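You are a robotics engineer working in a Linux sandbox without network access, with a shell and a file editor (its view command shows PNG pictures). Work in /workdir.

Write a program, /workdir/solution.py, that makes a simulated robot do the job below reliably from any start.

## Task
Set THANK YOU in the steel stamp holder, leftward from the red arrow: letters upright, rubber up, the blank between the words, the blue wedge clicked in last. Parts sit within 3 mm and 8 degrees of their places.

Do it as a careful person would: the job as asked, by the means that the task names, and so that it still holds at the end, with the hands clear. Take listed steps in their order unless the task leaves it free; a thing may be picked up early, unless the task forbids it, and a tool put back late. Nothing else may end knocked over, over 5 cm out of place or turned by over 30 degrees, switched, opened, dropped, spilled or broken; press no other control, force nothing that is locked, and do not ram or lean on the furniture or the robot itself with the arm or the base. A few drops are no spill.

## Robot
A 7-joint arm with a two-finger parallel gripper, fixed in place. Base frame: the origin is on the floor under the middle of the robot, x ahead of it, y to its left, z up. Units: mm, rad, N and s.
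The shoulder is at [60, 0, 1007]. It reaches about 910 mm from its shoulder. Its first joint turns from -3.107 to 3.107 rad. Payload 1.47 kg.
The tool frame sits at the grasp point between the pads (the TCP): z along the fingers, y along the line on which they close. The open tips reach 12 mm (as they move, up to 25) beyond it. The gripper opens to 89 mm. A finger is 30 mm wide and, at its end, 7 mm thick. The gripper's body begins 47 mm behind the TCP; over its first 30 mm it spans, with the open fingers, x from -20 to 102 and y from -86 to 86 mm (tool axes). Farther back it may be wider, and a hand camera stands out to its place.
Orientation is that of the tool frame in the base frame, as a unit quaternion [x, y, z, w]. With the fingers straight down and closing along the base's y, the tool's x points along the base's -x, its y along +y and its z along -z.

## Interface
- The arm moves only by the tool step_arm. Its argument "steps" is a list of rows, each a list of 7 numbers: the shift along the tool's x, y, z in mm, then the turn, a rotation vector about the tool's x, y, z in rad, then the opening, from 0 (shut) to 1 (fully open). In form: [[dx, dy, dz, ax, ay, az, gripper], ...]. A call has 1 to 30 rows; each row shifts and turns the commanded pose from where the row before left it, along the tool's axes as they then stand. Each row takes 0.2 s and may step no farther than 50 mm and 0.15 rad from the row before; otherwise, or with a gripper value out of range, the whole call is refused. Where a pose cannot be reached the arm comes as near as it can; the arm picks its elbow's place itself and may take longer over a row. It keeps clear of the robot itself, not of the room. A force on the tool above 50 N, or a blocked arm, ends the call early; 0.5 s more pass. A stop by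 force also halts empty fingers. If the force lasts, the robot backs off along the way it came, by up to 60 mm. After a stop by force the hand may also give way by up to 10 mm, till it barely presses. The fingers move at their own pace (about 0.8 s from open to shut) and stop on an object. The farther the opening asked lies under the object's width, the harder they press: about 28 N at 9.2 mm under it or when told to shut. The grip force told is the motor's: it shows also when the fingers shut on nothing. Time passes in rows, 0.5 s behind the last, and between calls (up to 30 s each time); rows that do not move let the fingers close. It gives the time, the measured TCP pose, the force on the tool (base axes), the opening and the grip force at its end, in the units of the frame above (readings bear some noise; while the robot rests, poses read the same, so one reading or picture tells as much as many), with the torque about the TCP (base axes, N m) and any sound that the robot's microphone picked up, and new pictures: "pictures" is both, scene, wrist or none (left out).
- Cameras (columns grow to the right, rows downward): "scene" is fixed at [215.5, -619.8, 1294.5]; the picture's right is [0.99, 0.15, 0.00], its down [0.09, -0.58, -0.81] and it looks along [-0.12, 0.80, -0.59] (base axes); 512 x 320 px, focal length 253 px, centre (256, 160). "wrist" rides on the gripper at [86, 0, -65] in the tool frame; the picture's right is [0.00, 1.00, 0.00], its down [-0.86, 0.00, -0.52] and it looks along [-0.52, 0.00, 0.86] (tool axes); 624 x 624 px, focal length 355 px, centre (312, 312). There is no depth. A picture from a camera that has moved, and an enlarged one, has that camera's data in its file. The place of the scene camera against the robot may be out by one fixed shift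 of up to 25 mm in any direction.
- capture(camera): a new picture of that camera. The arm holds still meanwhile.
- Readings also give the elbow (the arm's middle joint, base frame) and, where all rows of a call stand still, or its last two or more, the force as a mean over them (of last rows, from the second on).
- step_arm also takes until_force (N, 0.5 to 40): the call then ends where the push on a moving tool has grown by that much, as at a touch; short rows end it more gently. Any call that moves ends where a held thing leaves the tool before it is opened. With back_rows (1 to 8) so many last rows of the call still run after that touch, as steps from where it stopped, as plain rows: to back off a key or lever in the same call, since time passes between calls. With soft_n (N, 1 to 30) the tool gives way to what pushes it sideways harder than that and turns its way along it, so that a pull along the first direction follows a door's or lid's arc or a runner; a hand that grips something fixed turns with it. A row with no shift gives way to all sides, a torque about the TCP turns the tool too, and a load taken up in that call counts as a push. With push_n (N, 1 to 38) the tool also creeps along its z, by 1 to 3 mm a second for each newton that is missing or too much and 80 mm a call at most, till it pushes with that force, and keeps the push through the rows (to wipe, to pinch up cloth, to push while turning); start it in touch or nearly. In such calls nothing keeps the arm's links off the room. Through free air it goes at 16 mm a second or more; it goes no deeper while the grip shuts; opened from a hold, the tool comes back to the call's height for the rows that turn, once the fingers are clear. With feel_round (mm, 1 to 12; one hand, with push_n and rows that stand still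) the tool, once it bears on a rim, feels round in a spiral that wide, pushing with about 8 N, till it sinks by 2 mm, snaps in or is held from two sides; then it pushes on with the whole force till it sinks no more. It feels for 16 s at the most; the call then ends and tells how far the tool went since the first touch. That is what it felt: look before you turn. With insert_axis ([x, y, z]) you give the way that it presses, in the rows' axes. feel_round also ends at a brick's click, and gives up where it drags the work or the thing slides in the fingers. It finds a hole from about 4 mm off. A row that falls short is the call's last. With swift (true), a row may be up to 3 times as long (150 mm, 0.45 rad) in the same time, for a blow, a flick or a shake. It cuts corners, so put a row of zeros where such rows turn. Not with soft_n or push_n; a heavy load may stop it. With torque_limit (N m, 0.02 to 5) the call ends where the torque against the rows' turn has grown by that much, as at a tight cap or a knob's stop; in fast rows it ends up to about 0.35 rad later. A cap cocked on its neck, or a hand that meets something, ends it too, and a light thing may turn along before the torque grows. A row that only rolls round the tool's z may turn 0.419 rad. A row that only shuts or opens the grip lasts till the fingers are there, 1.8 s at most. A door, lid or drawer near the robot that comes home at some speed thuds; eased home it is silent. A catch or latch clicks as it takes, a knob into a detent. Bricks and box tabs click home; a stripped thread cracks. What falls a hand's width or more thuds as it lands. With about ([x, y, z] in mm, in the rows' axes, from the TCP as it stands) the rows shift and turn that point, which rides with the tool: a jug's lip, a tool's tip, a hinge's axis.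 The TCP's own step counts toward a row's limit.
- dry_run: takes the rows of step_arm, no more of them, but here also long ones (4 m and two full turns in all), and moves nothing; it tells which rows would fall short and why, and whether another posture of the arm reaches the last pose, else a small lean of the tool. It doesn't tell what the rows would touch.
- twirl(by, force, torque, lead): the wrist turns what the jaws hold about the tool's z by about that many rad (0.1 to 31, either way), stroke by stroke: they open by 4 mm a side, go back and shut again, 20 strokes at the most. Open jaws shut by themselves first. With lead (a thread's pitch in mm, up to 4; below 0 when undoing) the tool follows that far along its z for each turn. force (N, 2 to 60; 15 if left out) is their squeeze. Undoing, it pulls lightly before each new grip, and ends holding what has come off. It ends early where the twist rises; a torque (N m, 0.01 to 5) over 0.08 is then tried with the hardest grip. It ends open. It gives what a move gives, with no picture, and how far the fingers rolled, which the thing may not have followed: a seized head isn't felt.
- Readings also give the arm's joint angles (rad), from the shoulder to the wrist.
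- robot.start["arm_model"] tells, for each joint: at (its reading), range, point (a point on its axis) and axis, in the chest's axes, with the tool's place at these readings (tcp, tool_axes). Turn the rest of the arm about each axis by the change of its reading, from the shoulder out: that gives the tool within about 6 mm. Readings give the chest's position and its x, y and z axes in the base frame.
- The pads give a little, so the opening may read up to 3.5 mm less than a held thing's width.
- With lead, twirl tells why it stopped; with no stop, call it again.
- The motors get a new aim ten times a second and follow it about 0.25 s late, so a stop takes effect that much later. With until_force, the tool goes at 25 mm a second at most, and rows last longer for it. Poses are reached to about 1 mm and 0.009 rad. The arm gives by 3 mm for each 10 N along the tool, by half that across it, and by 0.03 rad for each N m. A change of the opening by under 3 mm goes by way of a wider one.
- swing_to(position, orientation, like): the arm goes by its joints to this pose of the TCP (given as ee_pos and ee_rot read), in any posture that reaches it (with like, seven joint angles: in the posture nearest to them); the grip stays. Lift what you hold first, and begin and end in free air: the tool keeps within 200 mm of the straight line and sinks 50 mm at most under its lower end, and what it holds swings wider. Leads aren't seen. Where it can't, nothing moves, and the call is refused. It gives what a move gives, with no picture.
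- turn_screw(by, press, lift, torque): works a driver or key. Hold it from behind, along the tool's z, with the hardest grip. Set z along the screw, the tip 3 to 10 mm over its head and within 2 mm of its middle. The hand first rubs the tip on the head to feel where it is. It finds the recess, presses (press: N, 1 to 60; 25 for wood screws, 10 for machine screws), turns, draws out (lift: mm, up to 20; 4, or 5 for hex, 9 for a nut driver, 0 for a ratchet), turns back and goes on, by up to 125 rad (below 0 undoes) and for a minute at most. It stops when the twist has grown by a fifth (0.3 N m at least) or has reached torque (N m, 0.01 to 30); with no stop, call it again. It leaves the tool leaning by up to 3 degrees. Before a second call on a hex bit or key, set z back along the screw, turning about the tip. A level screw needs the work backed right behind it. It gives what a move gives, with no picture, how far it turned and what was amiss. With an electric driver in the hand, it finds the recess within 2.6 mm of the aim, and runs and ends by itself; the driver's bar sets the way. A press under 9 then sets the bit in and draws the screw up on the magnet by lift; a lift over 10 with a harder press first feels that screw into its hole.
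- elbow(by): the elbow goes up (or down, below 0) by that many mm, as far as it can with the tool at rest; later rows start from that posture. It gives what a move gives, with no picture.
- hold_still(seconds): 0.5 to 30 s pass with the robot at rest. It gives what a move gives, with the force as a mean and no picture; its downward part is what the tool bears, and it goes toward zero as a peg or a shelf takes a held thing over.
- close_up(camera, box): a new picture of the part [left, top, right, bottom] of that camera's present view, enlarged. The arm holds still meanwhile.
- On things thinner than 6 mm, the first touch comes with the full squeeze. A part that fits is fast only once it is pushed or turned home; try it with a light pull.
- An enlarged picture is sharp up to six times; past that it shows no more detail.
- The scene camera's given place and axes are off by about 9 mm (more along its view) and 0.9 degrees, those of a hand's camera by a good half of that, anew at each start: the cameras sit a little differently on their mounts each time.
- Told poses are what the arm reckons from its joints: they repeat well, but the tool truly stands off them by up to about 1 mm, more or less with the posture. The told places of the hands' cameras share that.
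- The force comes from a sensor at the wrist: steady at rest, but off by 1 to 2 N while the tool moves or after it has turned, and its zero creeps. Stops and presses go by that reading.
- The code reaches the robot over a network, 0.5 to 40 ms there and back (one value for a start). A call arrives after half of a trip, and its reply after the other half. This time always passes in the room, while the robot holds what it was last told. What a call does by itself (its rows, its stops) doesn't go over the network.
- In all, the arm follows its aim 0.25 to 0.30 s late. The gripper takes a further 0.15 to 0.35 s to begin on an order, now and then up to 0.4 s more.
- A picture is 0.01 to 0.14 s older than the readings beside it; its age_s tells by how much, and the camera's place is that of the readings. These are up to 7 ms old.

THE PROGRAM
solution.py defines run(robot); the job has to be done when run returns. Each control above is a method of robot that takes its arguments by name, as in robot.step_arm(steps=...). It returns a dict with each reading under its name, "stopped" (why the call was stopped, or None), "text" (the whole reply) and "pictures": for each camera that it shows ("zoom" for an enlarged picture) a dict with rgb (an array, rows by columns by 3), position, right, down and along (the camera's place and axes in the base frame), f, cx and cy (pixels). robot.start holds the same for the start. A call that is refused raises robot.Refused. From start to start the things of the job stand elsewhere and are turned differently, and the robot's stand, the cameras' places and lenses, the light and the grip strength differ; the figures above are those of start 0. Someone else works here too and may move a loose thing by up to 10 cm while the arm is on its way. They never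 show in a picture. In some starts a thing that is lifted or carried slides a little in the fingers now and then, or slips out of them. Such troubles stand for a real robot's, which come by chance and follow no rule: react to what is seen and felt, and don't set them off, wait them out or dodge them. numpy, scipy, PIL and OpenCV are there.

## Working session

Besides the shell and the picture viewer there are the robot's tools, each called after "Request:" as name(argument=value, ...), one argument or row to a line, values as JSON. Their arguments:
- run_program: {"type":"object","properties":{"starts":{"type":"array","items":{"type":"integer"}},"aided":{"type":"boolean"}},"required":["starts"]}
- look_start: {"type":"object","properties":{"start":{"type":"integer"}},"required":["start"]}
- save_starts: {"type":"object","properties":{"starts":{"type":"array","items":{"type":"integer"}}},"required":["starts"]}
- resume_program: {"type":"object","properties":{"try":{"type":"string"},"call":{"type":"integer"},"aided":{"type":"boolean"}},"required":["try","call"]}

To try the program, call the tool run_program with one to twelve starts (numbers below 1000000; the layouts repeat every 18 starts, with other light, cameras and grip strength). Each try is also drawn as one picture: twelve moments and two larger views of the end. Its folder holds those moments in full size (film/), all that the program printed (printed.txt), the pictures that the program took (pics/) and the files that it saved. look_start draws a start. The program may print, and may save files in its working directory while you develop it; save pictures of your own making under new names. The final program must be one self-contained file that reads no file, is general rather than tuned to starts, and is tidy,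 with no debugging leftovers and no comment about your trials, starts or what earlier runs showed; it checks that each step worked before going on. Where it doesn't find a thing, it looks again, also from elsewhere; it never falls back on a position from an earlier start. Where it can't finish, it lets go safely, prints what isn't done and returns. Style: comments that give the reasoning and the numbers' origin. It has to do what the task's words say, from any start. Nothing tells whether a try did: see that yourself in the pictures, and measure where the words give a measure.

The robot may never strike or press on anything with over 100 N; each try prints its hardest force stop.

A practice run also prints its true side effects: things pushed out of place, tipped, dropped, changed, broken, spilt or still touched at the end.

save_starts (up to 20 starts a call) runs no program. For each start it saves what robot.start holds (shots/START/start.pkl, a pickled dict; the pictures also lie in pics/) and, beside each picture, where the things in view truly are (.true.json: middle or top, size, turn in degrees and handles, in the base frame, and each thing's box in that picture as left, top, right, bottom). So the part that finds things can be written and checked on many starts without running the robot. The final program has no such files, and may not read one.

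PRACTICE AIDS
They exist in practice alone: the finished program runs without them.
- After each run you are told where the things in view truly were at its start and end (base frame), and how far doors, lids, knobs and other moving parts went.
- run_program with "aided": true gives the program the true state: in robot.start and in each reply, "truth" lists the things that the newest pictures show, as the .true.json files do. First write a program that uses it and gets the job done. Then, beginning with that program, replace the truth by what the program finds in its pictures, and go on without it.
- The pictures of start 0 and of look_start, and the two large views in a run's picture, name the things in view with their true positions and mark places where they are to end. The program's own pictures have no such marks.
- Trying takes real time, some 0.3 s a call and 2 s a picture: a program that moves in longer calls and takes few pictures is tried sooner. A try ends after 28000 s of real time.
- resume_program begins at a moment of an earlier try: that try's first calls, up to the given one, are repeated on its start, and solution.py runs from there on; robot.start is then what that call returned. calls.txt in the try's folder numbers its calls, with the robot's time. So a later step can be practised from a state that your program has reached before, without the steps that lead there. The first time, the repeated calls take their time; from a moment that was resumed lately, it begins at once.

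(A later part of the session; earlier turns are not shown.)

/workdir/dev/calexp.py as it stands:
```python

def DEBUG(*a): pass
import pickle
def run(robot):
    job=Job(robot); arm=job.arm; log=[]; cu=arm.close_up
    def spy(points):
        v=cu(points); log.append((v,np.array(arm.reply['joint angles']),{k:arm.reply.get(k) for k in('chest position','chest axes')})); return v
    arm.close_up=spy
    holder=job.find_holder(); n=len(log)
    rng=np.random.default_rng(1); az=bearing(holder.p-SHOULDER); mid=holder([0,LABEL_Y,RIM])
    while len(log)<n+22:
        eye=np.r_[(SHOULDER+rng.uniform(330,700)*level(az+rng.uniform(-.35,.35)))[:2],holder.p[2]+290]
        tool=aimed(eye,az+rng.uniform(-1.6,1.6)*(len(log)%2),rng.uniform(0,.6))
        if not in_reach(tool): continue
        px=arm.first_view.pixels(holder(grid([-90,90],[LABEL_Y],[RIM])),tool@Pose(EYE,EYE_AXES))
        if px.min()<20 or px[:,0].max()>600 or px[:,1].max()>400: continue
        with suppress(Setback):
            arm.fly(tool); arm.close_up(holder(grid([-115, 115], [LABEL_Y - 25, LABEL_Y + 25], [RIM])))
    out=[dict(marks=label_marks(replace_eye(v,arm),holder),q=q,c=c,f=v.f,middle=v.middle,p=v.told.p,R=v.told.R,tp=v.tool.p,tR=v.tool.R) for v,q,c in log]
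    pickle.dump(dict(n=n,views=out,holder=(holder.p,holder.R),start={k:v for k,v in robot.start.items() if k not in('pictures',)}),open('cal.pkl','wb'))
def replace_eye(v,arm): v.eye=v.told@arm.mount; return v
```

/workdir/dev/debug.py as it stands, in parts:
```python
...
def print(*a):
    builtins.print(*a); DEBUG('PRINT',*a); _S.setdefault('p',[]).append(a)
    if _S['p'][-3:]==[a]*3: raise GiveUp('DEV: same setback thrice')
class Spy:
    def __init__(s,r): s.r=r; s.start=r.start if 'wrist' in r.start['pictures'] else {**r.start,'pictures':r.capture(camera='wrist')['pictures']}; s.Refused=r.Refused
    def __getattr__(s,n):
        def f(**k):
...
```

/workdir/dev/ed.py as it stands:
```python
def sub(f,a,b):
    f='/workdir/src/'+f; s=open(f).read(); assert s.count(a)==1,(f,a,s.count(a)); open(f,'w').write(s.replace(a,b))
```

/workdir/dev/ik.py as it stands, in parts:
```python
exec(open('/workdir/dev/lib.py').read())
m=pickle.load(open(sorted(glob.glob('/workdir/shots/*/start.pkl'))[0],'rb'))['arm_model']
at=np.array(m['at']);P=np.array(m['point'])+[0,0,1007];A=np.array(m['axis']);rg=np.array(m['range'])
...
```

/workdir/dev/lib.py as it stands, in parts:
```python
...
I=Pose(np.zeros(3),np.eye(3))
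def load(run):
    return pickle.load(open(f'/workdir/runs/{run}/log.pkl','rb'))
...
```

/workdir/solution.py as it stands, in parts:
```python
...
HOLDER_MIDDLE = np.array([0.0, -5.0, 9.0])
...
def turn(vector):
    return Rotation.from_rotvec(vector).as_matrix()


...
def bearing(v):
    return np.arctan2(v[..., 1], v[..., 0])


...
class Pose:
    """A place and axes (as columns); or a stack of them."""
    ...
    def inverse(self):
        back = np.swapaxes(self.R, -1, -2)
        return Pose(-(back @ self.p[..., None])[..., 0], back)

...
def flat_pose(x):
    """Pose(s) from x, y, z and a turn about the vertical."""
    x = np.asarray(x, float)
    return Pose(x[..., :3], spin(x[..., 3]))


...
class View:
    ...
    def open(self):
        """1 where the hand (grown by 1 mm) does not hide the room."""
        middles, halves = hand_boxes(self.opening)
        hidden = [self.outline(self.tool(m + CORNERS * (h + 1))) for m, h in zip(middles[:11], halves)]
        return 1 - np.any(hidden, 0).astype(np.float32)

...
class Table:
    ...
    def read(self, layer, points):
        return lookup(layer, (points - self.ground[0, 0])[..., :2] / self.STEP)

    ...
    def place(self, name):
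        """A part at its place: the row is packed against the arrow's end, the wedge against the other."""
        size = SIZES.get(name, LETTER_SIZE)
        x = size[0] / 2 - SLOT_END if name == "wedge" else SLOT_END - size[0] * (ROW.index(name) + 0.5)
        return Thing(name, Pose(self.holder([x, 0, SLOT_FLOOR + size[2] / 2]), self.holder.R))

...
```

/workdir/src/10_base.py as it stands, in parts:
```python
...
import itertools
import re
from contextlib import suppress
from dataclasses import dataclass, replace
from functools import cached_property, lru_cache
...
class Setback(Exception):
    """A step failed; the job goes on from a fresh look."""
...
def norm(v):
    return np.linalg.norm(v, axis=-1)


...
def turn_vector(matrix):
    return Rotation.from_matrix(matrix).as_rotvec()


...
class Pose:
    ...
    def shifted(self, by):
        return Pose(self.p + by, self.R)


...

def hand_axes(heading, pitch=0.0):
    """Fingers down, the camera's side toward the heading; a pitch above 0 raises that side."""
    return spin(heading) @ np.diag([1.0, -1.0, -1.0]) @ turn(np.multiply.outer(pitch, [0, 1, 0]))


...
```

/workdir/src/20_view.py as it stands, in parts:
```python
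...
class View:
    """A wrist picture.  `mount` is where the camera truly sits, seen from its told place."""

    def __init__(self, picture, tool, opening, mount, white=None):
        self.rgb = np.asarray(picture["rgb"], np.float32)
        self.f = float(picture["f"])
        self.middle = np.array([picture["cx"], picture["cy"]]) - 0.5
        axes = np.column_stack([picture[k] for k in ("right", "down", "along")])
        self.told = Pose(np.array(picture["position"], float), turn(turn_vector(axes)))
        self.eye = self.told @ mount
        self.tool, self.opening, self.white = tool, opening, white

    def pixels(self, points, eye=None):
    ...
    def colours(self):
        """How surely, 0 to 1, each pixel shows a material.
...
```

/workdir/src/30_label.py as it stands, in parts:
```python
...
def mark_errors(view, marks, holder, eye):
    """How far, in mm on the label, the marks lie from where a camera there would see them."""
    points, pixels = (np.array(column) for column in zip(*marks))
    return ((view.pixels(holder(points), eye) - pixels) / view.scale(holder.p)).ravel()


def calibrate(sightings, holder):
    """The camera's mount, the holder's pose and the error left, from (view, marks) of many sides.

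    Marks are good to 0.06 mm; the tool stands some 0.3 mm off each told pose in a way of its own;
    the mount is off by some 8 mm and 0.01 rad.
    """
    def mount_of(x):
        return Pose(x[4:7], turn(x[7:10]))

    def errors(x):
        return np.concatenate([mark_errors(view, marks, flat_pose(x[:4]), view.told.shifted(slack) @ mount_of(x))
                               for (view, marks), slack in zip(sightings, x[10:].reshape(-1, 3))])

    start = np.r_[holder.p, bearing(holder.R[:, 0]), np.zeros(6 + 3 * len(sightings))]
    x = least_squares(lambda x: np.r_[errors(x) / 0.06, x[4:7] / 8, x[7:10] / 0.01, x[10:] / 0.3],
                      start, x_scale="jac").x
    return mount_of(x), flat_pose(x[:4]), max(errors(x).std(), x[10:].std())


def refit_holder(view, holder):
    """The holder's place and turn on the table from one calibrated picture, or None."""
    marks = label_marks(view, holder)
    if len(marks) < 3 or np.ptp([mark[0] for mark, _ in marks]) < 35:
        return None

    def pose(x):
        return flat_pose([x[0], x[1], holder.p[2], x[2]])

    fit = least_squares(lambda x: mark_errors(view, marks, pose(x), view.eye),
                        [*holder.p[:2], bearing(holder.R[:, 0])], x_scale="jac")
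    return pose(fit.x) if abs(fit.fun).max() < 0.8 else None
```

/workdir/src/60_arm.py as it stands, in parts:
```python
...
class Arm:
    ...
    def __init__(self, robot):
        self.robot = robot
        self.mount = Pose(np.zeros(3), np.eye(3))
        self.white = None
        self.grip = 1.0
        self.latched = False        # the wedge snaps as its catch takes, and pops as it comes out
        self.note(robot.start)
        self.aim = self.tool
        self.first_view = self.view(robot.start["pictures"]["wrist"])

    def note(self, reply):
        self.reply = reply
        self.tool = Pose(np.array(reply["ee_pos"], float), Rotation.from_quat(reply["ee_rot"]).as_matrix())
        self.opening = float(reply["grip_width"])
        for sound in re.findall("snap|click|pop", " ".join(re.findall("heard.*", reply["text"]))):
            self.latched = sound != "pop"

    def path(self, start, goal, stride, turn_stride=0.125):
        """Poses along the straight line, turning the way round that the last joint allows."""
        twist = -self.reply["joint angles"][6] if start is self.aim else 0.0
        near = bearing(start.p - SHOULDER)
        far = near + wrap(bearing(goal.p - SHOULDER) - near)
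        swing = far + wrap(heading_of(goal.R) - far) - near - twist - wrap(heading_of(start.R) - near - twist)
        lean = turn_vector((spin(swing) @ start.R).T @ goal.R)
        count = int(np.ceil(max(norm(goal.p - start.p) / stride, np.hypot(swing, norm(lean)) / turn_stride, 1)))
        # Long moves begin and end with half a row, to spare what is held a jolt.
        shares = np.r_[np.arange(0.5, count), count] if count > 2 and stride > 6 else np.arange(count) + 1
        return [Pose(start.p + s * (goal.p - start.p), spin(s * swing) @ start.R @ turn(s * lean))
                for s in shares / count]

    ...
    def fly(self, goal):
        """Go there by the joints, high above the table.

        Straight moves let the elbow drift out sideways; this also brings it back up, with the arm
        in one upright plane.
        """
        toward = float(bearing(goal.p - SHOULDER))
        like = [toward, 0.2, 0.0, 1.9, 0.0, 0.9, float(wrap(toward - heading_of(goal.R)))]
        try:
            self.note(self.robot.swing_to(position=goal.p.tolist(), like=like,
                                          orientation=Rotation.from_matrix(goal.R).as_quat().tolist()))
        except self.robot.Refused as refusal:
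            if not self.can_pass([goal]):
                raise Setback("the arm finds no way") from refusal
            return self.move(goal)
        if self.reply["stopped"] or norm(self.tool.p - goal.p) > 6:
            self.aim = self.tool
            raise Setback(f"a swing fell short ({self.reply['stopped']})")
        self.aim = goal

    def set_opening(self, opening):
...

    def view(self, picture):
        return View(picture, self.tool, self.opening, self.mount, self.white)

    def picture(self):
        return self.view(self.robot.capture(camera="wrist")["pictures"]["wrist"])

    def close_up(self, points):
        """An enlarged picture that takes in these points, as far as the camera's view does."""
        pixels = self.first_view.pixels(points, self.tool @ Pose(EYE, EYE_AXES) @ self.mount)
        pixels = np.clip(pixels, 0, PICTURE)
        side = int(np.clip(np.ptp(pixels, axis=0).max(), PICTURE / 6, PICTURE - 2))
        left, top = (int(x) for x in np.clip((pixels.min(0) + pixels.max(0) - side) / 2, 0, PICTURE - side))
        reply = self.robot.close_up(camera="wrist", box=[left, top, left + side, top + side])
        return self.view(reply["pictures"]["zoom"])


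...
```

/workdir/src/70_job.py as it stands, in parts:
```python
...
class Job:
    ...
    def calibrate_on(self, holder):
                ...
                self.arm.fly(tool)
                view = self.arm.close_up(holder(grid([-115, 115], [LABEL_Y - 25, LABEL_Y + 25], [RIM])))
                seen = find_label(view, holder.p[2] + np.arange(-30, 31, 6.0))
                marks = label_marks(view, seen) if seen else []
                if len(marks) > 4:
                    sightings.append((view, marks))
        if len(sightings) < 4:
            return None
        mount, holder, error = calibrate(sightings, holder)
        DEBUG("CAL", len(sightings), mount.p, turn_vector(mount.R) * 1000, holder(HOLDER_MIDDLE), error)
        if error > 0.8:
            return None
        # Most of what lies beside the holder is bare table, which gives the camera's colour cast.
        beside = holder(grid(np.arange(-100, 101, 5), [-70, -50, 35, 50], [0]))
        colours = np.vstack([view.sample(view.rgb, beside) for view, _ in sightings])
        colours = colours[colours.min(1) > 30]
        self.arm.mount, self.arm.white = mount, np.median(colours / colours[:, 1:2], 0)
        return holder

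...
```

```bash
cd /workdir && cp dev/final_v2.py solution.py && cat > dev/cal2.py <<'E'
exec(open('/workdir/dev/lib.py').read())
np.set_printoptions(precision=2,suppress=True,linewidth=220)
def joints(model,q,chest):
    T=chest; P=[];A=[]
    for at,p,a,x in zip(model['at'],model['point'],model['axis'],q):
        p,a=np.array(p),np.array(a); P.append(T(p)); A.append(T.R@a); R=turn(a*(x-at)); T=T@Pose(p-R@p,R)
    return np.array(P),np.array(A),T(model['tcp'])
def eye_of(v,x,s=np.zeros(6)):
    dq=x[10:17]; w=dq@v['A']; p=v['p']+dq@np.cross(v['A'],v['p']-v['P'])
    return Pose(p+s[:3],turn(w+s[3:])@v['R'])@Pose(x[4:7],turn(x[7:10]))
def res(v,x,s=np.zeros(6)):
    eye=eye_of(v,x,s); H=flat_pose(x[:4]); P,px=(np.array(c) for c in zip(*v['marks'])); l=eye.inverse(H(P))
    return (v['f']*l[:,:2]/l[:,2:]+v['middle']-px)*l[:,2:]/v['f']
def fit(V,holder,sq=1e-7,sp=.3,sr=1e-7):
    n=len(V); w=np.r_[[8]*3,[.01]*3,[sq]*7,([sp]*3+[sr]*3)*n]
    err=lambda x:np.concatenate([res(v,x,s).ravel() for v,s in zip(V,x[17:].reshape(-1,6))])
    x0=np.r_[holder.p,bearing(holder.R[:,0]),np.zeros(len(w))]
    r=least_squares(lambda y:np.r_[err(np.r_[y[:4],y[4:]*w])/.06,y[4:]],x0,x_scale='jac'); x=np.r_[r.x[:4],r.x[4:]*w]
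    return x,2*r.cost,err(x).std()
def data(run):
    d=pickle.load(open(f'runs/{run}/cal.pkl','rb')); st=d['start']; V=[v for v in d['views'] if len(v['marks'])>4]
    for v in V: v['P'],v['A'],v['fk']=joints(st['arm_model'],v['q'],Pose(np.array(v['c']['chest position']),np.array(v['c']['chest axes']).T))
    return V,Pose(*d['holder'])
if __name__=='__main__':
  for run in sys.argv[1:]:
    V,h=data(run); print(run,len(V),'fk',abs(np.array([v['fk']-v['tp'] for v in V])).max(0))
    for n in (len(V),7):
      for k in [{},dict(sq=.002),dict(sq=.002,sp=.1)]:
        x,c,e=fit(V[:n],h,**k); out=np.array([res(v,x).mean(0) for v in V[7:]])
        print(f' {n:2} {str(k):26} chi {c:5.0f} e {e:.3f} slack {x[17:].reshape(-1,6)[:,:3].std():.2f} pred {np.sqrt((out**2).mean()):.2f} {abs(out).max():.2f}',flat_pose(x[:4])(HOLDER_MIDDLE),x[4:7],x[7:10]*1e3,x[11:16]*1e3)
E
python3 dev/cal2.py 059_start125 059_start118 059_start119 059_start60
```

```text
059_start125 29 fk [1.16 0.43 0.88]
 29 {}                         chi   918 e 0.062 slack 0.63 pred 0.56 1.29 [347.9  348.43 767.26] [ 0.93  0.09 -1.61] [ -0.86  12.28 -16.45] [ 0.  0.  0. -0.  0.]
 29 {'sq': 0.002}              chi   160 e 0.029 slack 0.16 pred 0.19 0.65 [348.55 346.2  769.19] [ 2.78  0.14 -3.17] [ -3.46   7.11 -13.34] [-1.8   0.39  0.72 -5.94  2.93]
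 29 {'sq': 0.002, 'sp': 0.1}   chi   313 e 0.033 slack 0.13 pred 0.18 0.65 [348.36 346.36 768.96] [ 2.65  0.16 -3.05] [ -3.22   7.58 -13.83] [-1.6   0.74  0.92 -5.81  2.62]
  7 {}                         chi   228 e 0.053 slack 0.74 pred 1.46 3.11 [348.22 347.95 767.17] [ 2.72 -0.07 -1.6 ] [-0.58  4.36 -2.87] [-0.  0.  0. -0.  0.]
  7 {'sq': 0.002}              chi    44 e 0.029 slack 0.10 pred 0.37 1.00 [349.01 346.03 768.79] [ 2.84  0.12 -2.97] [ -2.93   6.31 -11.11] [-0.76 -0.73 -0.02 -5.54  2.84]
  7 {'sq': 0.002, 'sp': 0.1}   chi    52 e 0.031 slack 0.05 pred 0.34 0.95 [349.04 345.75 768.79] [ 2.79  0.26 -3.13] [ -2.78   6.69 -11.99] [-0.49 -1.09  0.15 -5.83  2.94]
059_start118 29 fk [0.87 0.71 1.  ]
 29 {}                         chi   825 e 0.070 slack 0.36 pred 0.40 1.49 [416.51 417.89 768.18] [2.76 1.92 7.44] [ 2.16 -2.61 -5.59] [-0. -0. -0. -0.  0.]
 29 {'sq': 0.002}              chi   800 e 0.070 slack 0.34 pred 0.37 1.34 [416.7  417.73 769.04] [2.93 2.17 7.31] [ 2.81 -3.02 -5.44] [-1.49  0.03 -0.2  -0.75  1.  ]
 29 {'sq': 0.002, 'sp': 0.1}   chi  1446 e 0.076 slack 0.27 pred 0.33 1.37 [416.37 418.   769.  ] [3.03 2.25 7.39] [ 3.23 -3.22 -5.95] [-1.87  1.15  0.27 -1.37  0.65]
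  7 {}                         chi    97 e 0.044 slack 0.35 pred 0.83 1.82 [416.54 417.77 767.9 ] [3.   1.92 7.69] [ 2.69 -4.64  2.22] [-0. -0.  0. -0.  0.]
  7 {'sq': 0.002}              chi    75 e 0.037 slack 0.32 pred 0.66 1.45 [416.58 417.4  769.2 ] [3.04 2.23 7.24] [ 2.94 -4.17 -0.5 ] [-1.19 -0.15 -0.91 -0.62  2.29]
  7 {'sq': 0.002, 'sp': 0.1}   chi   208 e 0.048 slack 0.24 pred 0.41 1.25 [415.45 417.95 769.45] [2.76 2.3  7.1 ] [ 2.97 -2.13 -5.8 ] [-2.44  2.47  0.35 -1.92  2.23]
059_start119 29 fk [0.88 0.89 1.18]
 29 {}                         chi   623 e 0.057 slack 0.41 pred 0.47 2.22 [486.75 346.3  767.81] [  1.92   2.94 -12.47] [ 0.76 -7.57 14.11] [0. 0. 0. 0. 0.]
 29 {'sq': 0.002}              chi   612 e 0.056 slack 0.41 pred 0.46 2.13 [486.6  346.33 768.46] [  1.93   3.18 -12.73] [ 1.1  -7.35 13.43] [-0.54  0.34 -0.41 -0.15  0.99]
 29 {'sq': 0.002, 'sp': 0.1}   chi  1684 e 0.065 slack 0.35 pred 0.44 2.15 [486.21 347.   768.65] [  1.81   2.98 -12.61] [ 0.73 -6.9  12.28] [-1.76  1.53  0.34 -0.26  0.45]
  7 {}                         chi   150 e 0.056 slack 0.38 pred 0.53 2.59 [486.62 346.21 767.86] [  1.21   3.41 -12.3 ] [ 2.51 -4.68 11.79] [-0.  0.  0. -0. -0.]
  7 {'sq': 0.002}              chi   148 e 0.056 slack 0.37 pred 0.54 2.63 [486.64 346.16 767.43] [  1.12   3.3  -12.17] [ 2.4  -4.37 11.62] [ 0.13 -0.15  0.63  0.02 -0.83]
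  7 {'sq': 0.002, 'sp': 0.1}   chi   338 e 0.067 slack 0.29 pred 0.69 3.01 [486.12 346.1  766.79] [  0.72   3.52 -12.19] [ 3.24 -2.77  8.59] [-0.08 -0.03  2.75  0.44 -2.25]
059_start60 29 fk [1.14 0.86 1.09]
 29 {}                         chi   275 e 0.036 slack 0.29 pred 0.32 0.87 [489.27 416.92 768.37] [ 0.43 -2.95  6.18] [ 1.12 -8.55 -6.82] [0. 0. 0. 0. 0.]
 29 {'sq': 0.002}              chi   167 e 0.029 slack 0.20 pred 0.22 0.55 [488.6  417.55 768.77] [ 0.06 -2.63  6.02] [ 2.15 -7.61 -7.28] [-0.26  0.54 -0.24  1.86  0.62]
 29 {'sq': 0.002, 'sp': 0.1}   chi   407 e 0.035 slack 0.16 pred 0.20 0.49 [488.32 418.05 768.51] [ 0.   -2.73  6.23] [ 2.13 -7.61 -6.97] [-0.    0.99 -0.22  2.07  0.13]
  7 {}                         chi    65 e 0.035 slack 0.30 pred 0.35 0.77 [489.33 416.82 768.  ] [ 0.13 -3.02  6.53] [ 1.01 -7.36 -6.8 ] [0. 0. 0. 0. 0.]
  7 {'sq': 0.002}              chi    32 e 0.027 slack 0.14 pred 0.40 0.81 [488.48 417.23 768.17] [ 0.28 -2.63  6.22] [ 1.87 -8.81 -3.56] [ 0.67  0.61 -0.27  1.82  0.78]
  7 {'sq': 0.002, 'sp': 0.1}   chi    60 e 0.029 slack 0.11 pred 0.45 0.81 [488.91 416.92 767.6 ] [ 0.29 -2.59  6.27] [ 2.05 -9.08 -2.76] [ 1.97 -0.52 -0.71  2.36  0.35]
```

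```bash
cd /workdir && python3 - <<'E'
exec(open('dev/ed.py').read())
sub('10_base.py','''import re
from contextlib''','''import re
import time
from contextlib''')
sub('10_base.py','''def hand_axes(heading''','''def slight_pose(x):
    """A pose from a shift and a small turn."""
    return Pose(x[:3], turn(x[3:]))


def joint_screws(model, reply):
    """For each joint, the shift and the turn that the hand's frame gets for each rad more of it."""
    link, screws = Pose(np.array(reply["chest position"], float), np.transpose(reply["chest axes"])), []
    angles = np.subtract(reply["joint angles"], model["at"])
    for point, axis, angle in zip(np.array(model["point"]), np.array(model["axis"]), angles):
        screws.append(np.r_[np.cross(link(point), link.R @ axis), link.R @ axis])
        link = link @ Pose(point - turn(angle * axis) @ point, turn(angle * axis))
    return np.array(screws)


def hand_axes(heading''')
sub('20_view.py','''    """A wrist picture.  `mount` is where the camera truly sits, seen from its told place."""

    def __init__(self, picture, tool, opening, mount, white=None):
''','''    """A wrist picture, with the arm's state as it was taken."""

    def __init__(self, picture, arm):
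''')
sub('20_view.py','''        self.eye = self.told @ mount
        self.tool, self.opening, self.white = tool, opening, white
''','''        self.eye = arm.trued(self.told) @ arm.mount
        self.tool, self.screws, self.opening, self.white = arm.tool, arm.screws, arm.opening, arm.white
''')
sub('30_label.py',open('src/30_label.py').read().split('def calibrate(sightings, holder):')[1].split('def refit_holder')[0],'''
    """The holder's pose, the camera's mount, the joints' offsets and the error left, from (view, marks).

    Marks are good to 0.06 mm.  The mount is off by some 8 mm and 0.01 rad, each joint by some
    0.002 rad; beyond that the hand stands some 0.2 mm off each told pose in a way of its own.
    """
    def errors(x):
        eyes = [slight_pose(x[10:17] @ view.screws) @ view.told @ slight_pose(x[4:10]) for view, _ in sightings]
        return np.concatenate([mark_errors(view, marks, flat_pose(x[:4]), eye.shifted(slack))
                               for (view, marks), eye, slack in zip(sightings, eyes, x[17:].reshape(-1, 3))])

    spread = np.repeat([8, 0.01, 0.002, 0.2], [3, 3, 7, 3 * len(sightings)])
    x = least_squares(lambda x: np.r_[errors(x) / 0.06, x[4:] / spread],
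                      np.r_[holder.p, bearing(holder.R[:, 0]), 0 * spread], x_scale="jac").x
    return flat_pose(x[:4]), slight_pose(x[4:10]), x[10:17], max(errors(x).std(), x[17:].std())


''')
sub('60_arm.py','''        self.mount = Pose(np.zeros(3), np.eye(3))
        self.white = None
        self.grip = 1.0
        self.latched = False        # the wedge snaps as its catch takes, and pops as it comes out
''','''        self.mount = slight_pose(np.zeros(6))   # where the camera truly sits, seen from its told place
        self.offsets = np.zeros(7)              # how far each joint truly stands beyond its reading
        self.white = None                       # the table's colour in this camera
        self.grip = 1.0
        self.latched = False                    # the wedge snaps as its catch takes, and pops as it comes out
''')
sub('60_arm.py','self.view(robot.start["pictures"]["wrist"])','View(robot.start["pictures"]["wrist"], self)')
sub('60_arm.py','''        self.reply = reply
        self.tool = Pose(np.array(reply["ee_pos"], float), Rotation.from_quat(reply["ee_rot"]).as_matrix())
''','''        self.reply, self.screws = reply, joint_screws(self.robot.start["arm_model"], reply)
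        self.tool = self.trued(Pose(np.array(reply["ee_pos"], float), Rotation.from_quat(reply["ee_rot"]).as_matrix()))
''')
sub('60_arm.py','''    def path(self, start''','''    def trued(self, told):
        """A told pose on the hand, corrected for the joints' offsets in the present posture."""
        return slight_pose(self.offsets @ self.screws) @ told

    def path(self, start''')
sub('60_arm.py','''        if self.reply["stopped"] or norm(self.tool.p - goal.p) > 6:
            self.aim = self.tool
            raise Setback(f"a swing fell short ({self.reply['stopped']})")
        self.aim = goal
''','''        self.aim = self.trued(goal)
        if self.reply["stopped"] or norm(self.tool.p - self.aim.p) > 6:
            self.aim = self.tool
            raise Setback(f"a swing fell short ({self.reply['stopped']})")
''')
sub('60_arm.py','''    def view(self, picture):
        return View(picture, self.tool, self.opening, self.mount, self.white)

    def picture(self):
        return self.view(self.robot.capture(camera="wrist")["pictures"]["wrist"])
''','''    def picture(self):
        return View(self.robot.capture(camera="wrist")["pictures"]["wrist"], self)
''')
sub('60_arm.py','''        reply = self.robot.close_up(camera="wrist", box=[left, top, left + side, top + side])
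        return self.view(reply["pictures"]["zoom"])
''','''        time.sleep(0.4)     # a picture is up to 0.14 s older than its told place, so the arm has to be at rest
        DEBUG("BEFORE", self.tool.p)
        self.note(self.robot.close_up(camera="wrist", box=[left, top, left + side, top + side]))
        DEBUG("AFTER", self.tool.p)
        return View(self.reply["pictures"]["zoom"], self)
''')
sub('70_job.py','''        mount, holder, error = calibrate(sightings, holder)
        DEBUG("CAL", len(sightings), mount.p, turn_vector(mount.R) * 1000, holder(HOLDER_MIDDLE), error)
''','''        holder, mount, offsets, error = calibrate(sightings, holder)
        DEBUG("CAL", len(sightings), mount.p, turn_vector(mount.R) * 1000, offsets[1:6] * 1000, holder(HOLDER_MIDDLE), error)
''')
sub('70_job.py','''        self.arm.mount, self.arm.white = mount, np.median(colours / colours[:, 1:2], 0)
''','''        self.arm.mount, self.arm.offsets, self.arm.white = mount, offsets, np.median(colours / colours[:, 1:2], 0)
''')
s=open('dev/lib.py').read()
s=s.replace("def load(run):","""from types import SimpleNamespace as NS
_View=View
def mkView(pic,tool,opening,mount,white=None): return _View(pic,NS(tool=tool,opening=opening,mount=mount,white=white,screws=None,trued=lambda p:p))
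def load(run):""").replace("return View(","return mkView(")
open('dev/lib.py','w').write(s)
s=open('dev/cal.py').read().replace("v=View(","v=mkView("); open('dev/cal.py','w').write(s)
import pickle,glob
m=pickle.load(open(glob.glob('/workdir/shots/*/start.pkl')[0],'rb'))['arm_model']
s=open('dev/debug.py').read().replace("s.Refused=r.Refused\n","s.Refused=r.Refused; s.start={'arm_model':%r,**s.start}\n"%m); open('dev/debug.py','w').write(s)
s=open('dev/calexp.py').read().replace("def DEBUG(*a): pass","_f=open('dbg.txt','w')\ndef DEBUG(*a): print(*a,file=_f,flush=True)").replace("v.eye=v.told@arm.mount","v.eye=slight_pose(arm.offsets@v.screws)@v.told@arm.mount").replace("    pickle.dump","    DEBUG(arm.reply['text'])\n    pickle.dump"); open('dev/calexp.py','w').write(s)
E
cat src/*.py dev/calexp.py > solution.py; python3 dev/show.py 058_start118 MAP 721 2 28 205 >/dev/null
```

```text
(no output)
```

Request:
run_program(
  starts=[118,119,124],
  aided=true,
)

```text
start 118: the program crashed; ended at 5 s after 4 calls; force stops 0; side effects: none; picture: runs/060_start118/film.png
truly, at the start (base frame, mm): letter t block middle [371.0, 333.0, 777.0], turned 22.0 degrees; letter h block middle [541.0, 63.0, 777.0], turned -149.0 degrees; letter a block middle [413.0, 238.0, 777.0], turned 36.0 degrees; letter n block middle [616.0, 18.0, 777.0], turned 43.0 degrees; letter k block middle [512.0, 100.0, 777.0], turned -149.0 degrees; blank stamp block middle [745.0, 47.0, 776.0], turned -124.0 degrees; letter y block middle [450.0, 152.0, 777.0], turned 13.0 degrees; letter o block middle [563.0, 303.0, 785.0], turned -45.0 degrees; letter u block middle [621.0, 157.0, 785.0], turned -45.0 degrees; blue wedge middle [714.0, 102.0, 778.0], turned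 -20.0 degrees; steel stamp holder middle [417.0, 417.0, 769.0], turned -45.0 degrees; letter f block middle [475.0, 215.0, 785.0], turned -45.0 degrees
truly, at the end (base frame, mm): letter t block middle [371.0, 333.0, 777.0], turned 22.0 degrees; letter h block middle [541.0, 63.0, 777.0], turned -149.0 degrees; letter a block middle [413.0, 238.0, 777.0], turned 36.0 degrees; letter n block middle [616.0, 18.0, 777.0], turned 43.0 degrees; letter k block middle [512.0, 100.0, 777.0], turned -149.0 degrees; blank stamp block middle [745.0, 47.0, 776.0], turned -124.0 degrees; letter y block middle [450.0, 152.0, 777.0], turned 13.0 degrees; letter o block middle [563.0, 303.0, 785.0], turned -45.0 degrees; letter u block middle [621.0, 157.0, 785.0], turned -45.0 degrees; blue wedge middle [714.0, 102.0, 778.0], turned -20.0 degrees; steel stamp holder middle [417.0, 417.0, 769.0], turned -45.0 degrees; letter f block middle [475.0, 215.0, 785.0], turned -45.0 degrees; letter l block middle [597.0, 269.0, 785.0], turned -45.0 degrees; letter e block middle [587.0, 191.0, 785.0], turned -45.0 degrees; inner tile bottom flap middle [596.0, 538.0, 763.0], turned to 12.1 degrees (shut 180.0, open 0.0); letter stamp rack middle [587.0, 191.0, 767.0], turned -45.0 degrees
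truly, parts that move: inner tile bottom flap turns from 180 (shut) to 0 (open) degrees: 12.1 at the start, 12.1 to 12.1 on the way, 12.1 at the end
Traceback (most recent call last):
  File "solution.py", line 1811, in run
    holder=job.find_holder(); n=len(log)
  File "solution.py", line 1319, in find_holder
    holder = rough and self.calibrate_on(rough)
                       ~~~~~~~~~~~~~~~~~^^^^^^^
  File "solution.py", line 1337, in calibrate_on
    view = self.arm.close_up(holder(grid([-115, 115], [LABEL_Y - 25, LABEL_Y + 25], [RIM])))
  File "solution.py", line 1809, in spy
    v=cu(points); log.append((v,np.array(arm.reply['joint angles']),{k:arm.reply.get(k) for k in('chest position','chest axes')})); return v
  File "solution.py", line 1272, in close_up
    self.note(self.robot.close_up(camera="wrist", box=[left, top, left + side, top + side]))
    ~~~~~~~~~^^^^^^^^^^^^^^^^^^^^^^^^^^^^^^^^^^^^^^^^^^^^^^^^^^^^^^^^^^^^^^^^^^^^^^^^^^^^^^^
  File "solution.py", line 1160, in note
    self.reply, self.screws = reply, joint_screws(self.robot.start["arm_model"], reply)
                                     ~~~~~~~~~~~~^^^^^^^^^^^^^^^^^^^^^^^^^^^^^^^^^^^^^^
  File "solution.py", line 170, in joint_screws
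    link, screws = Pose(np.array(reply["chest position"], float), np.transpose(reply["chest axes"])), []
                                 ~~~~~^^^^^^^^^^^^^^^^^^
KeyError: 'chest position'

start 119: the program crashed; ended at 8 s after 6 calls; force stops 0; side effects: none; picture: runs/060_start119/film.png
truly, at the start (base frame, mm): letter t block middle [649.0, -56.0, 777.0], turned 19.0 degrees; letter h block middle [710.0, 151.0, 785.0], turned -45.0 degrees; letter a block middle [498.0, 183.0, 777.0], turned -62.0 degrees; letter n block middle [776.0, -24.0, 777.0], turned -37.0 degrees; letter k block middle [476.0, 132.0, 777.0], turned -51.0 degrees; blank stamp block middle [628.0, 290.0, 776.0], turned -131.0 degrees; letter y block middle [599.0, 8.0, 777.0], turned -31.0 degrees; letter o block middle [417.0, 243.0, 777.0], turned 57.0 degrees; letter u block middle [551.0, 54.0, 777.0], turned -9.0 degrees; blue wedge middle [470.0, 224.0, 778.0], turned -21.0 degrees; letter f block middle [555.0, 130.0, 785.0], turned -45.0 degrees; letter e block middle [666.0, 107.0, 785.0], turned -45.0 degrees
truly, at the end (base frame, mm): letter h block middle [710.0, 151.0, 785.0], turned -45.0 degrees; letter a block middle [498.0, 183.0, 777.0], turned -62.0 degrees; letter k block middle [476.0, 132.0, 777.0], turned -51.0 degrees; blank stamp block middle [628.0, 290.0, 776.0], turned -131.0 degrees; letter o block middle [417.0, 243.0, 777.0], turned 57.0 degrees; letter u block middle [551.0, 54.0, 777.0], turned -9.0 degrees; blue wedge middle [470.0, 224.0, 778.0], turned -21.0 degrees; steel stamp holder middle [488.0, 347.0, 769.0], turned -45.0 degrees; letter f block middle [555.0, 130.0, 785.0], turned -45.0 degrees; letter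 l block middle [676.0, 184.0, 785.0], turned -45.0 degrees; inner tile bottom flap middle [667.0, 467.0, 763.0], turned to 12.1 degrees (shut 180.0, open 0.0); letter stamp rack middle [666.0, 107.0, 767.0], turned -45.0 degrees; inner tile left flap middle [669.0, 517.0, 763.0], turned to 16.1 degrees (shut 180.0, open 0.0); bread tile middle [693.0, 493.0, 762.0], turned -46.0 degrees; inner tile right flap middle [717.0, 468.0, 765.0], turned to 28.1 degrees (shut 180.0, open 0.0); outer tile bottom flap middle [608.0, 587.0, 763.0], turned to 10.1 degrees (shut 180.0, open 0.0)
truly, parts that move: inner tile bottom flap turns from 180 (shut) to 0 (open) degrees: 12.1 at the start, 12.1 to 12.1 on the way, 12.1 at the end; inner tile left flap turns from 180 (shut) to 0 (open) degrees: 16.1 at the start, 16.1 to 16.1 on the way, 16.1 at the end; inner tile right flap turns from 180 (shut) to 0 (open) degrees: 28.1 at the start, 28.1 to 28.1 on the way, 28.1 at the end; outer tile bottom flap turns from 180 (shut) to 0 (open) degrees: 10.1 at the start, 10.1 to 10.1 on the way, 10.1 at the end
Traceback (most recent call last):
  File "solution.py", line 1811, in run
    holder=job.find_holder(); n=len(log)
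  File "solution.py", line 1319, in find_holder
    holder = rough and self.calibrate_on(rough)
                       ~~~~~~~~~~~~~~~~~^^^^^^^
  File "solution.py", line 1337, in calibrate_on
    view = self.arm.close_up(holder(grid([-115, 115], [LABEL_Y - 25, LABEL_Y + 25], [RIM])))
  File "solution.py", line 1809, in spy
    v=cu(points); log.append((v,np.array(arm.reply['joint angles']),{k:arm.reply.get(k) for k in('chest position','chest axes')})); return v
  File "solution.py", line 1272, in close_up
    self.note(self.robot.close_up(camera="wrist", box=[left, top, left + side, top + side]))
    ~~~~~~~~~^^^^^^^^^^^^^^^^^^^^^^^^^^^^^^^^^^^^^^^^^^^^^^^^^^^^^^^^^^^^^^^^^^^^^^^^^^^^^^^
  File "solution.py", line 1160, in note
    self.reply, self.screws = reply, joint_screws(self.robot.start["arm_model"], reply)
                                     ~~~~~~~~~~~~^^^^^^^^^^^^^^^^^^^^^^^^^^^^^^^^^^^^^^
  File "solution.py", line 170, in joint_screws
    link, screws = Pose(np.array(reply["chest position"], float), np.transpose(reply["chest axes"])), []
                                 ~~~~~^^^^^^^^^^^^^^^^^^
KeyError: 'chest position'

start 124: the program crashed; ended at 7 s after 4 calls; force stops 0; side effects: none; picture: runs/060_start124/film.png
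truly, at the start (base frame, mm): letter t block middle [720.0, -2.0, 777.0], turned 120.0 degrees; letter h block middle [666.0, 200.0, 785.0], turned -45.0 degrees; letter a block middle [430.0, 200.0, 777.0], turned -26.0 degrees; letter n block middle [475.0, 110.0, 777.0], turned -177.0 degrees; letter k block middle [656.0, 122.0, 786.0], turned -135.0 degrees; blank stamp block middle [533.0, 75.0, 776.0], turned 100.0 degrees; letter y block middle [410.0, 291.0, 777.0], turned 54.0 degrees; letter o block middle [645.0, -29.0, 777.0], turned 143.0 degrees; letter u block middle [554.0, 300.0, 777.0], turned -168.0 degrees; blue wedge middle [782.0, 32.0, 778.0], turned 4.0 degrees; letter f block middle [510.0, 180.0, 785.0], turned -45.0 degrees; letter e block middle [622.0, 156.0, 785.0], turned -45.0 degrees; letter stamp rack middle [622.0, 156.0, 767.0], turned -45.0 degrees; letter l block middle [632.0, 234.0, 785.0], turned -45.0 degrees; steel stamp holder middle [452.0, 382.0, 769.0], turned -45.0 degrees
truly, at the end (base frame, mm): letter a block middle [430.0, 200.0, 777.0], turned -26.0 degrees; letter n block middle [475.0, 110.0, 777.0], turned -177.0 degrees; blank stamp block middle [533.0, 75.0, 776.0], turned 100.0 degrees; letter y block middle [410.0, 291.0, 777.0], turned 54.0 degrees; letter u block middle [554.0, 300.0, 777.0], turned -168.0 degrees; steel stamp holder middle [452.0, 382.0, 769.0], turned -45.0 degrees; letter f block middle [510.0, 180.0, 785.0], turned -45.0 degrees; letter l block middle [632.0, 234.0, 785.0], turned -45.0 degrees; inner tile bottom flap middle [632.0, 503.0, 763.0], turned to 12.1 degrees (shut 180.0, open 0.0); letter stamp rack middle [622.0, 156.0, 767.0], turned -45.0 degrees; inner tile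 left flap middle [633.0, 553.0, 763.0], turned to 16.1 degrees (shut 180.0, open 0.0); bread tile middle [657.0, 528.0, 762.0], turned -46.0 degrees; inner tile right flap middle [681.0, 504.0, 765.0], turned to 28.1 degrees (shut 180.0, open 0.0); grey craft mat middle [707.0, 495.0, 761.0], turned -45.0 degrees; glue bottle middle [764.0, 461.0, 781.0], turned -172.0 degrees; printed box card middle [787.0, 264.0, 762.0], turned -63.0 degrees
truly, parts that move: inner tile bottom flap turns from 180 (shut) to 0 (open) degrees: 12.1 at the start, 12.1 to 12.1 on the way, 12.1 at the end; inner tile left flap turns from 180 (shut) to 0 (open) degrees: 16.1 at the start, 16.1 to 16.1 on the way, 16.1 at the end; inner tile right flap turns from 180 (shut) to 0 (open) degrees: 28.1 at the start, 28.1 to 28.1 on the way, 28.1 at the end
Traceback (most recent call last):
  File "solution.py", line 1811, in run
    holder=job.find_holder(); n=len(log)
  File "solution.py", line 1319, in find_holder
    holder = rough and self.calibrate_on(rough)
                       ~~~~~~~~~~~~~~~~~^^^^^^^
  File "solution.py", line 1337, in calibrate_on
    view = self.arm.close_up(holder(grid([-115, 115], [LABEL_Y - 25, LABEL_Y + 25], [RIM])))
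  File "solution.py", line 1809, in spy
    v=cu(points); log.append((v,np.array(arm.reply['joint angles']),{k:arm.reply.get(k) for k in('chest position','chest axes')})); return v
  File "solution.py", line 1272, in close_up
    self.note(self.robot.close_up(camera="wrist", box=[left, top, left + side, top + side]))
    ~~~~~~~~~^^^^^^^^^^^^^^^^^^^^^^^^^^^^^^^^^^^^^^^^^^^^^^^^^^^^^^^^^^^^^^^^^^^^^^^^^^^^^^^
  File "solution.py", line 1160, in note
    self.reply, self.screws = reply, joint_screws(self.robot.start["arm_model"], reply)
                                     ~~~~~~~~~~~~^^^^^^^^^^^^^^^^^^^^^^^^^^^^^^^^^^^^^^
  File "solution.py", line 170, in joint_screws
    link, screws = Pose(np.array(reply["chest position"], float), np.transpose(reply["chest axes"])), []
                                 ~~~~~^^^^^^^^^^^^^^^^^^
KeyError: 'chest position'
```

View /workdir/dev/a.png

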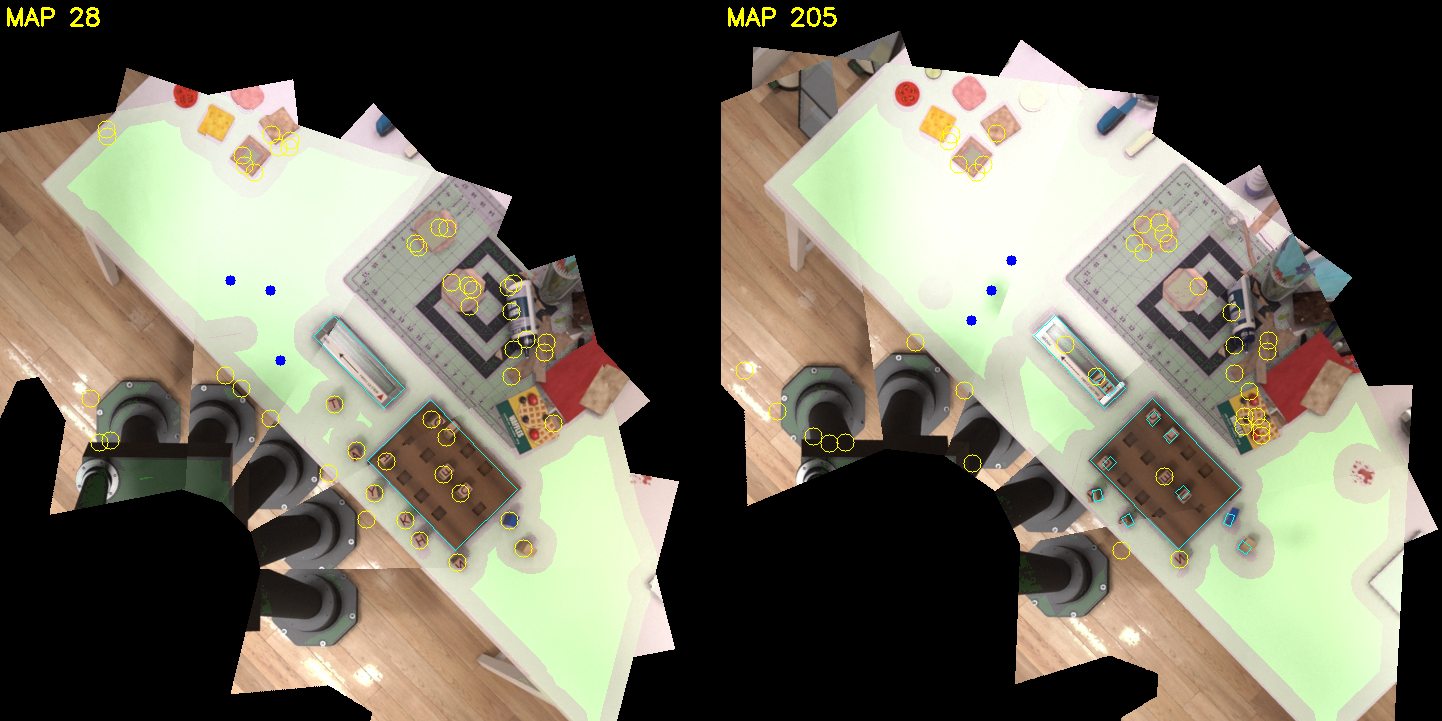

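```bash
cd /workdir && python3 - <<'E'
exec(open('dev/ed.py').read())
sub('10_base.py','import time\n','')
sub('60_arm.py','''        time.sleep(0.4)     # a picture is up to 0.14 s older than its told place, so the arm has to be at rest
        DEBUG("BEFORE", self.tool.p)
        self.note(self.robot.close_up(camera="wrist", box=[left, top, left + side, top + side]))
        DEBUG("AFTER", self.tool.p)
        return View(self.reply["pictures"]["zoom"], self)
''','''        # A picture is up to 0.14 s older than its told place, so the arm has to have come to rest.
        DEBUG("BEFORE", self.tool.p - self.aim.p)
        self.note(self.robot.hold_still(seconds=0.5))
        DEBUG("AFTER", self.tool.p - self.aim.p)
        reply = self.robot.close_up(camera="wrist", box=[left, top, left + side, top + side])
        return View(reply["pictures"]["zoom"], self)
''')
E
cat src/*.py dev/calexp.py > solution.py; grep -v true runs/058_start118/dbg.txt | sed 's/  */ /g' | grep "\[6[01][0-9]\.[0-9]* [0-9]\{1,2\}\.\|rack\|PAIR \[5[0-9.]* [0-9]\{1,2\}\." | cut -c1-200
```

```text
[28] rack [584.84 190.95 2.34] 2.0835342
[48] letter [614.19 17.25 759.09] L 0.72 A 0.73 Y 0.71
[48] PAIR [614.19 17.25 759.09] 
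[68] PAIR [538.19 61.25 759.09] H[540.5 62.5 776.1]y30u1.00 K[511.9 100.2 776.1]y-150u1.00 
[141] PAIR [540.51 62.52 759.09] H[540.5 62.4 776.1]y30u1.00 K[511.9 100.1 776.1]y-150u1.00 
[205] rack [585.79 193.66 2.35] 2.1598995
[217] letter [614.19 18.25 759.09] L 0.73 A 0.73 Y 0.72
[217] PAIR [614.19 23.25 759.09] 
[296] rack [585.75 190.96 2.34] 2.1721194
[308] letter [614.19 17.25 759.09] L 0.76 N 0.94 Y 0.74
[308] PAIR [616.19 17.25 759.09] N[615. 17.9 776.1]y-138u1.00 
[320] letter [614.96 17.87 759.09] L 0.76 N 0.94 Y 0.74
[320] PAIR [614.96 17.87 759.09] N[615.3 18.3 776.1]y42u1.00 
[323] GLANCE N[616.3 15.4 776.1]y39u1.00 [-1.15 2.8 -0. ] [ 0. 0. -2.93] 0.00 34.40
[337] rack [586.18 191.28 2.35] 2.2152598
```

Request:
run_program(
  starts=[118,119,124],
  aided=true,
)

```text
start 118: the program ran to its end; ended at 92 s after 89 calls; force stops 0; side effects: none; picture: runs/061_start118/film.png
truly, at the start (base frame, mm): letter t block middle [371.0, 333.0, 777.0], turned 22.0 degrees; letter h block middle [541.0, 63.0, 777.0], turned -149.0 degrees; letter a block middle [413.0, 238.0, 777.0], turned 36.0 degrees; letter n block middle [616.0, 18.0, 777.0], turned 43.0 degrees; letter k block middle [512.0, 100.0, 777.0], turned -149.0 degrees; blank stamp block middle [745.0, 47.0, 776.0], turned -124.0 degrees; letter y block middle [450.0, 152.0, 777.0], turned 13.0 degrees; letter o block middle [563.0, 303.0, 785.0], turned -45.0 degrees; letter u block middle [621.0, 157.0, 785.0], turned -45.0 degrees; blue wedge middle [714.0, 102.0, 778.0], turned -20.0 degrees; steel stamp holder middle [417.0, 417.0, 769.0], turned -45.0 degrees; letter f block middle [475.0, 215.0, 785.0], turned -45.0 degrees
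truly, at the end (base frame, mm): letter t block middle [371.0, 333.0, 777.0], turned 22.0 degrees; letter h block middle [541.0, 63.0, 777.0], turned -149.0 degrees; letter a block middle [413.0, 238.0, 777.0], turned 36.0 degrees; letter n block middle [616.0, 18.0, 777.0], turned 43.0 degrees; letter k block middle [512.0, 100.0, 777.0], turned -149.0 degrees; blank stamp block middle [745.0, 47.0, 776.0], turned -124.0 degrees; letter y block middle [450.0, 152.0, 777.0], turned 13.0 degrees; letter o block middle [563.0, 303.0, 785.0], turned -45.0 degrees; letter u block middle [621.0, 157.0, 785.0], turned -45.0 degrees; blue wedge middle [714.0, 102.0, 778.0], turned -20.0 degrees; steel stamp holder middle [417.0, 417.0, 769.0], turned -45.0 degrees; letter f block middle [475.0, 215.0, 785.0], turned -45.0 degrees; inner tile bottom flap middle [596.0, 538.0, 763.0], turned to 12.1 degrees (shut 180.0, open 0.0); letter l block middle [597.0, 269.0, 785.0], turned -45.0 degrees; inner tile left flap middle [598.0, 588.0, 763.0], turned to 16.1 degrees (shut 180.0, open 0.0); bread tile middle [622.0, 563.0, 762.0], turned -46.0 degrees
truly, parts that move: inner tile bottom flap turns from 180 (shut) to 0 (open) degrees: 12.1 at the start, 12.1 to 12.1 on the way, 12.1 at the end; inner tile left flap turns from 180 (shut) to 0 (open) degrees: 16.1 at the start, 16.1 to 16.1 on the way, 16.1 at the end; outer tile bottom flap turns from 180 (shut) to 0 (open) degrees: 10.1 at the start, 10.1 to 10.1 on the way, 10.1 at the end; outer tile right flap turns from 180 (shut) to 0 (open) degrees: 14.1 at the start, 14.1 to 14.1 on the way, 14.1 at the end; inner tile right flap turns from 180 (shut) to 0 (open) degrees: 28.1 at the start, 28.1 to 28.1 on the way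, 28.1 at the end

start 119: the program ran to its end; ended at 93 s after 91 calls; force stops 0; side effects: none; picture: runs/061_start119/film.png
truly, at the start (base frame, mm): letter t block middle [649.0, -56.0, 777.0], turned 19.0 degrees; letter h block middle [710.0, 151.0, 785.0], turned -45.0 degrees; letter a block middle [498.0, 183.0, 777.0], turned -62.0 degrees; letter n block middle [776.0, -24.0, 777.0], turned -37.0 degrees; letter k block middle [476.0, 132.0, 777.0], turned -51.0 degrees; blank stamp block middle [628.0, 290.0, 776.0], turned -131.0 degrees; letter y block middle [599.0, 8.0, 777.0], turned -31.0 degrees; letter o block middle [417.0, 243.0, 777.0], turned 57.0 degrees; letter u block middle [551.0, 54.0, 777.0], turned -9.0 degrees; blue wedge middle [470.0, 224.0, 778.0], turned -21.0 degrees; letter f block middle [555.0, 130.0, 785.0], turned -45.0 degrees; letter e block middle [666.0, 107.0, 785.0], turned -45.0 degrees
truly, at the end (base frame, mm): letter t block middle [649.0, -56.0, 777.0], turned 19.0 degrees; letter a block middle [498.0, 183.0, 777.0], turned -62.0 degrees; letter n block middle [776.0, -24.0, 777.0], turned -37.0 degrees; letter k block middle [476.0, 132.0, 777.0], turned -51.0 degrees; blank stamp block middle [628.0, 290.0, 776.0], turned -131.0 degrees; letter y block middle [599.0, 8.0, 777.0], turned -31.0 degrees; letter o block middle [417.0, 243.0, 777.0], turned 57.0 degrees; letter u block middle [551.0, 54.0, 777.0], turned -9.0 degrees; blue wedge middle [470.0, 224.0, 778.0], turned -21.0 degrees; steel stamp holder middle [488.0, 347.0, 769.0], turned -45.0 degrees; letter f block middle [555.0, 130.0, 785.0], turned -45.0 degrees; inner tile bottom flap middle [667.0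, 467.0, 763.0], turned to 12.1 degrees (shut 180.0, open 0.0); outer tile bottom flap middle [608.0, 587.0, 763.0], turned to 10.1 degrees (shut 180.0, open 0.0); inner tile left flap middle [669.0, 517.0, 763.0], turned to 16.1 degrees (shut 180.0, open 0.0); bread tile middle [693.0, 493.0, 762.0], turned -46.0 degrees; inner tile right flap middle [717.0, 468.0, 765.0], turned to 28.1 degrees (shut 180.0, open 0.0)
truly, parts that move: inner tile bottom flap turns from 180 (shut) to 0 (open) degrees: 12.1 at the start, 12.1 to 12.1 on the way, 12.1 at the end; inner tile left flap turns from 180 (shut) to 0 (open) degrees: 16.1 at the start, 16.1 to 16.1 on the way, 16.1 at the end; outer tile bottom flap turns from 180 (shut) to 0 (open) degrees: 10.1 at the start, 10.1 to 10.1 on the way, 10.1 at the end; outer tile right flap turns from 180 (shut) to 0 (open) degrees: 14.1 at the start, 14.1 to 14.1 on the way, 14.1 at the end; inner tile right flap turns from 180 (shut) to 0 (open) degrees: 28.1 at the start, 28.1 to 28.1 on the way, 28.1 at the end

start 124: the program ran to its end; ended at 90 s after 89 calls; force stops 0; side effects: none; picture: runs/061_start124/film.png
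truly, at the start (base frame, mm): letter t block middle [720.0, -2.0, 777.0], turned 120.0 degrees; letter h block middle [666.0, 200.0, 785.0], turned -45.0 degrees; letter a block middle [430.0, 200.0, 777.0], turned -26.0 degrees; letter n block middle [475.0, 110.0, 777.0], turned -177.0 degrees; letter k block middle [656.0, 122.0, 786.0], turned -135.0 degrees; blank stamp block middle [533.0, 75.0, 776.0], turned 100.0 degrees; letter y block middle [410.0, 291.0, 777.0], turned 54.0 degrees; letter o block middle [645.0, -29.0, 777.0], turned 143.0 degrees; letter u block middle [554.0, 300.0, 777.0], turned -168.0 degrees; blue wedge middle [782.0, 32.0, 778.0], turned 4.0 degrees; letter f block middle [510.0, 180.0, 785.0], turned -45.0 degrees; letter e block middle [622.0, 156.0, 785.0], turned -45.0 degrees; letter stamp rack middle [622.0, 156.0, 767.0], turned -45.0 degrees; letter l block middle [632.0, 234.0, 785.0], turned -45.0 degrees; steel stamp holder middle [452.0, 382.0, 769.0], turned -45.0 degrees
truly, at the end (base frame, mm): letter t block middle [720.0, -2.0, 777.0], turned 120.0 degrees; letter h block middle [666.0, 200.0, 785.0], turned -45.0 degrees; letter a block middle [430.0, 200.0, 777.0], turned -26.0 degrees; letter n block middle [475.0, 110.0, 777.0], turned -177.0 degrees; letter k block middle [656.0, 122.0, 786.0], turned -135.0 degrees; blank stamp block middle [533.0, 75.0, 776.0], turned 100.0 degrees; letter y block middle [410.0, 291.0, 777.0], turned 54.0 degrees; letter o block middle [645.0, -29.0, 777.0], turned 143.0 degrees; letter u block middle [554.0, 300.0, 777.0], turned -168.0 degrees; blue wedge middle [782.0, 32.0, 778.0], turned 4.0 degrees; steel stamp holder middle [452.0, 382.0, 769.0], turned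 -45.0 degrees; letter f block middle [510.0, 180.0, 785.0], turned -45.0 degrees; inner tile bottom flap middle [632.0, 503.0, 763.0], turned to 12.1 degrees (shut 180.0, open 0.0); letter l block middle [632.0, 234.0, 785.0], turned -45.0 degrees; inner tile left flap middle [633.0, 553.0, 763.0], turned to 16.1 degrees (shut 180.0, open 0.0); bread tile middle [657.0, 528.0, 762.0], turned -46.0 degrees
truly, parts that move: inner tile bottom flap turns from 180 (shut) to 0 (open) degrees: 12.1 at the start, 12.1 to 12.1 on the way, 12.1 at the end; inner tile left flap turns from 180 (shut) to 0 (open) degrees: 16.1 at the start, 16.1 to 16.1 on the way, 16.1 at the end; outer tile bottom flap turns from 180 (shut) to 0 (open) degrees: 10.1 at the start, 10.1 to 10.1 on the way, 10.1 at the end; outer tile right flap turns from 180 (shut) to 0 (open) degrees: 14.1 at the start, 14.1 to 14.1 on the way, 14.1 at the end; inner tile right flap turns from 180 (shut) to 0 (open) degrees: 28.1 at the start, 28.1 to 28.1 on the way, 28.1 at the end
```

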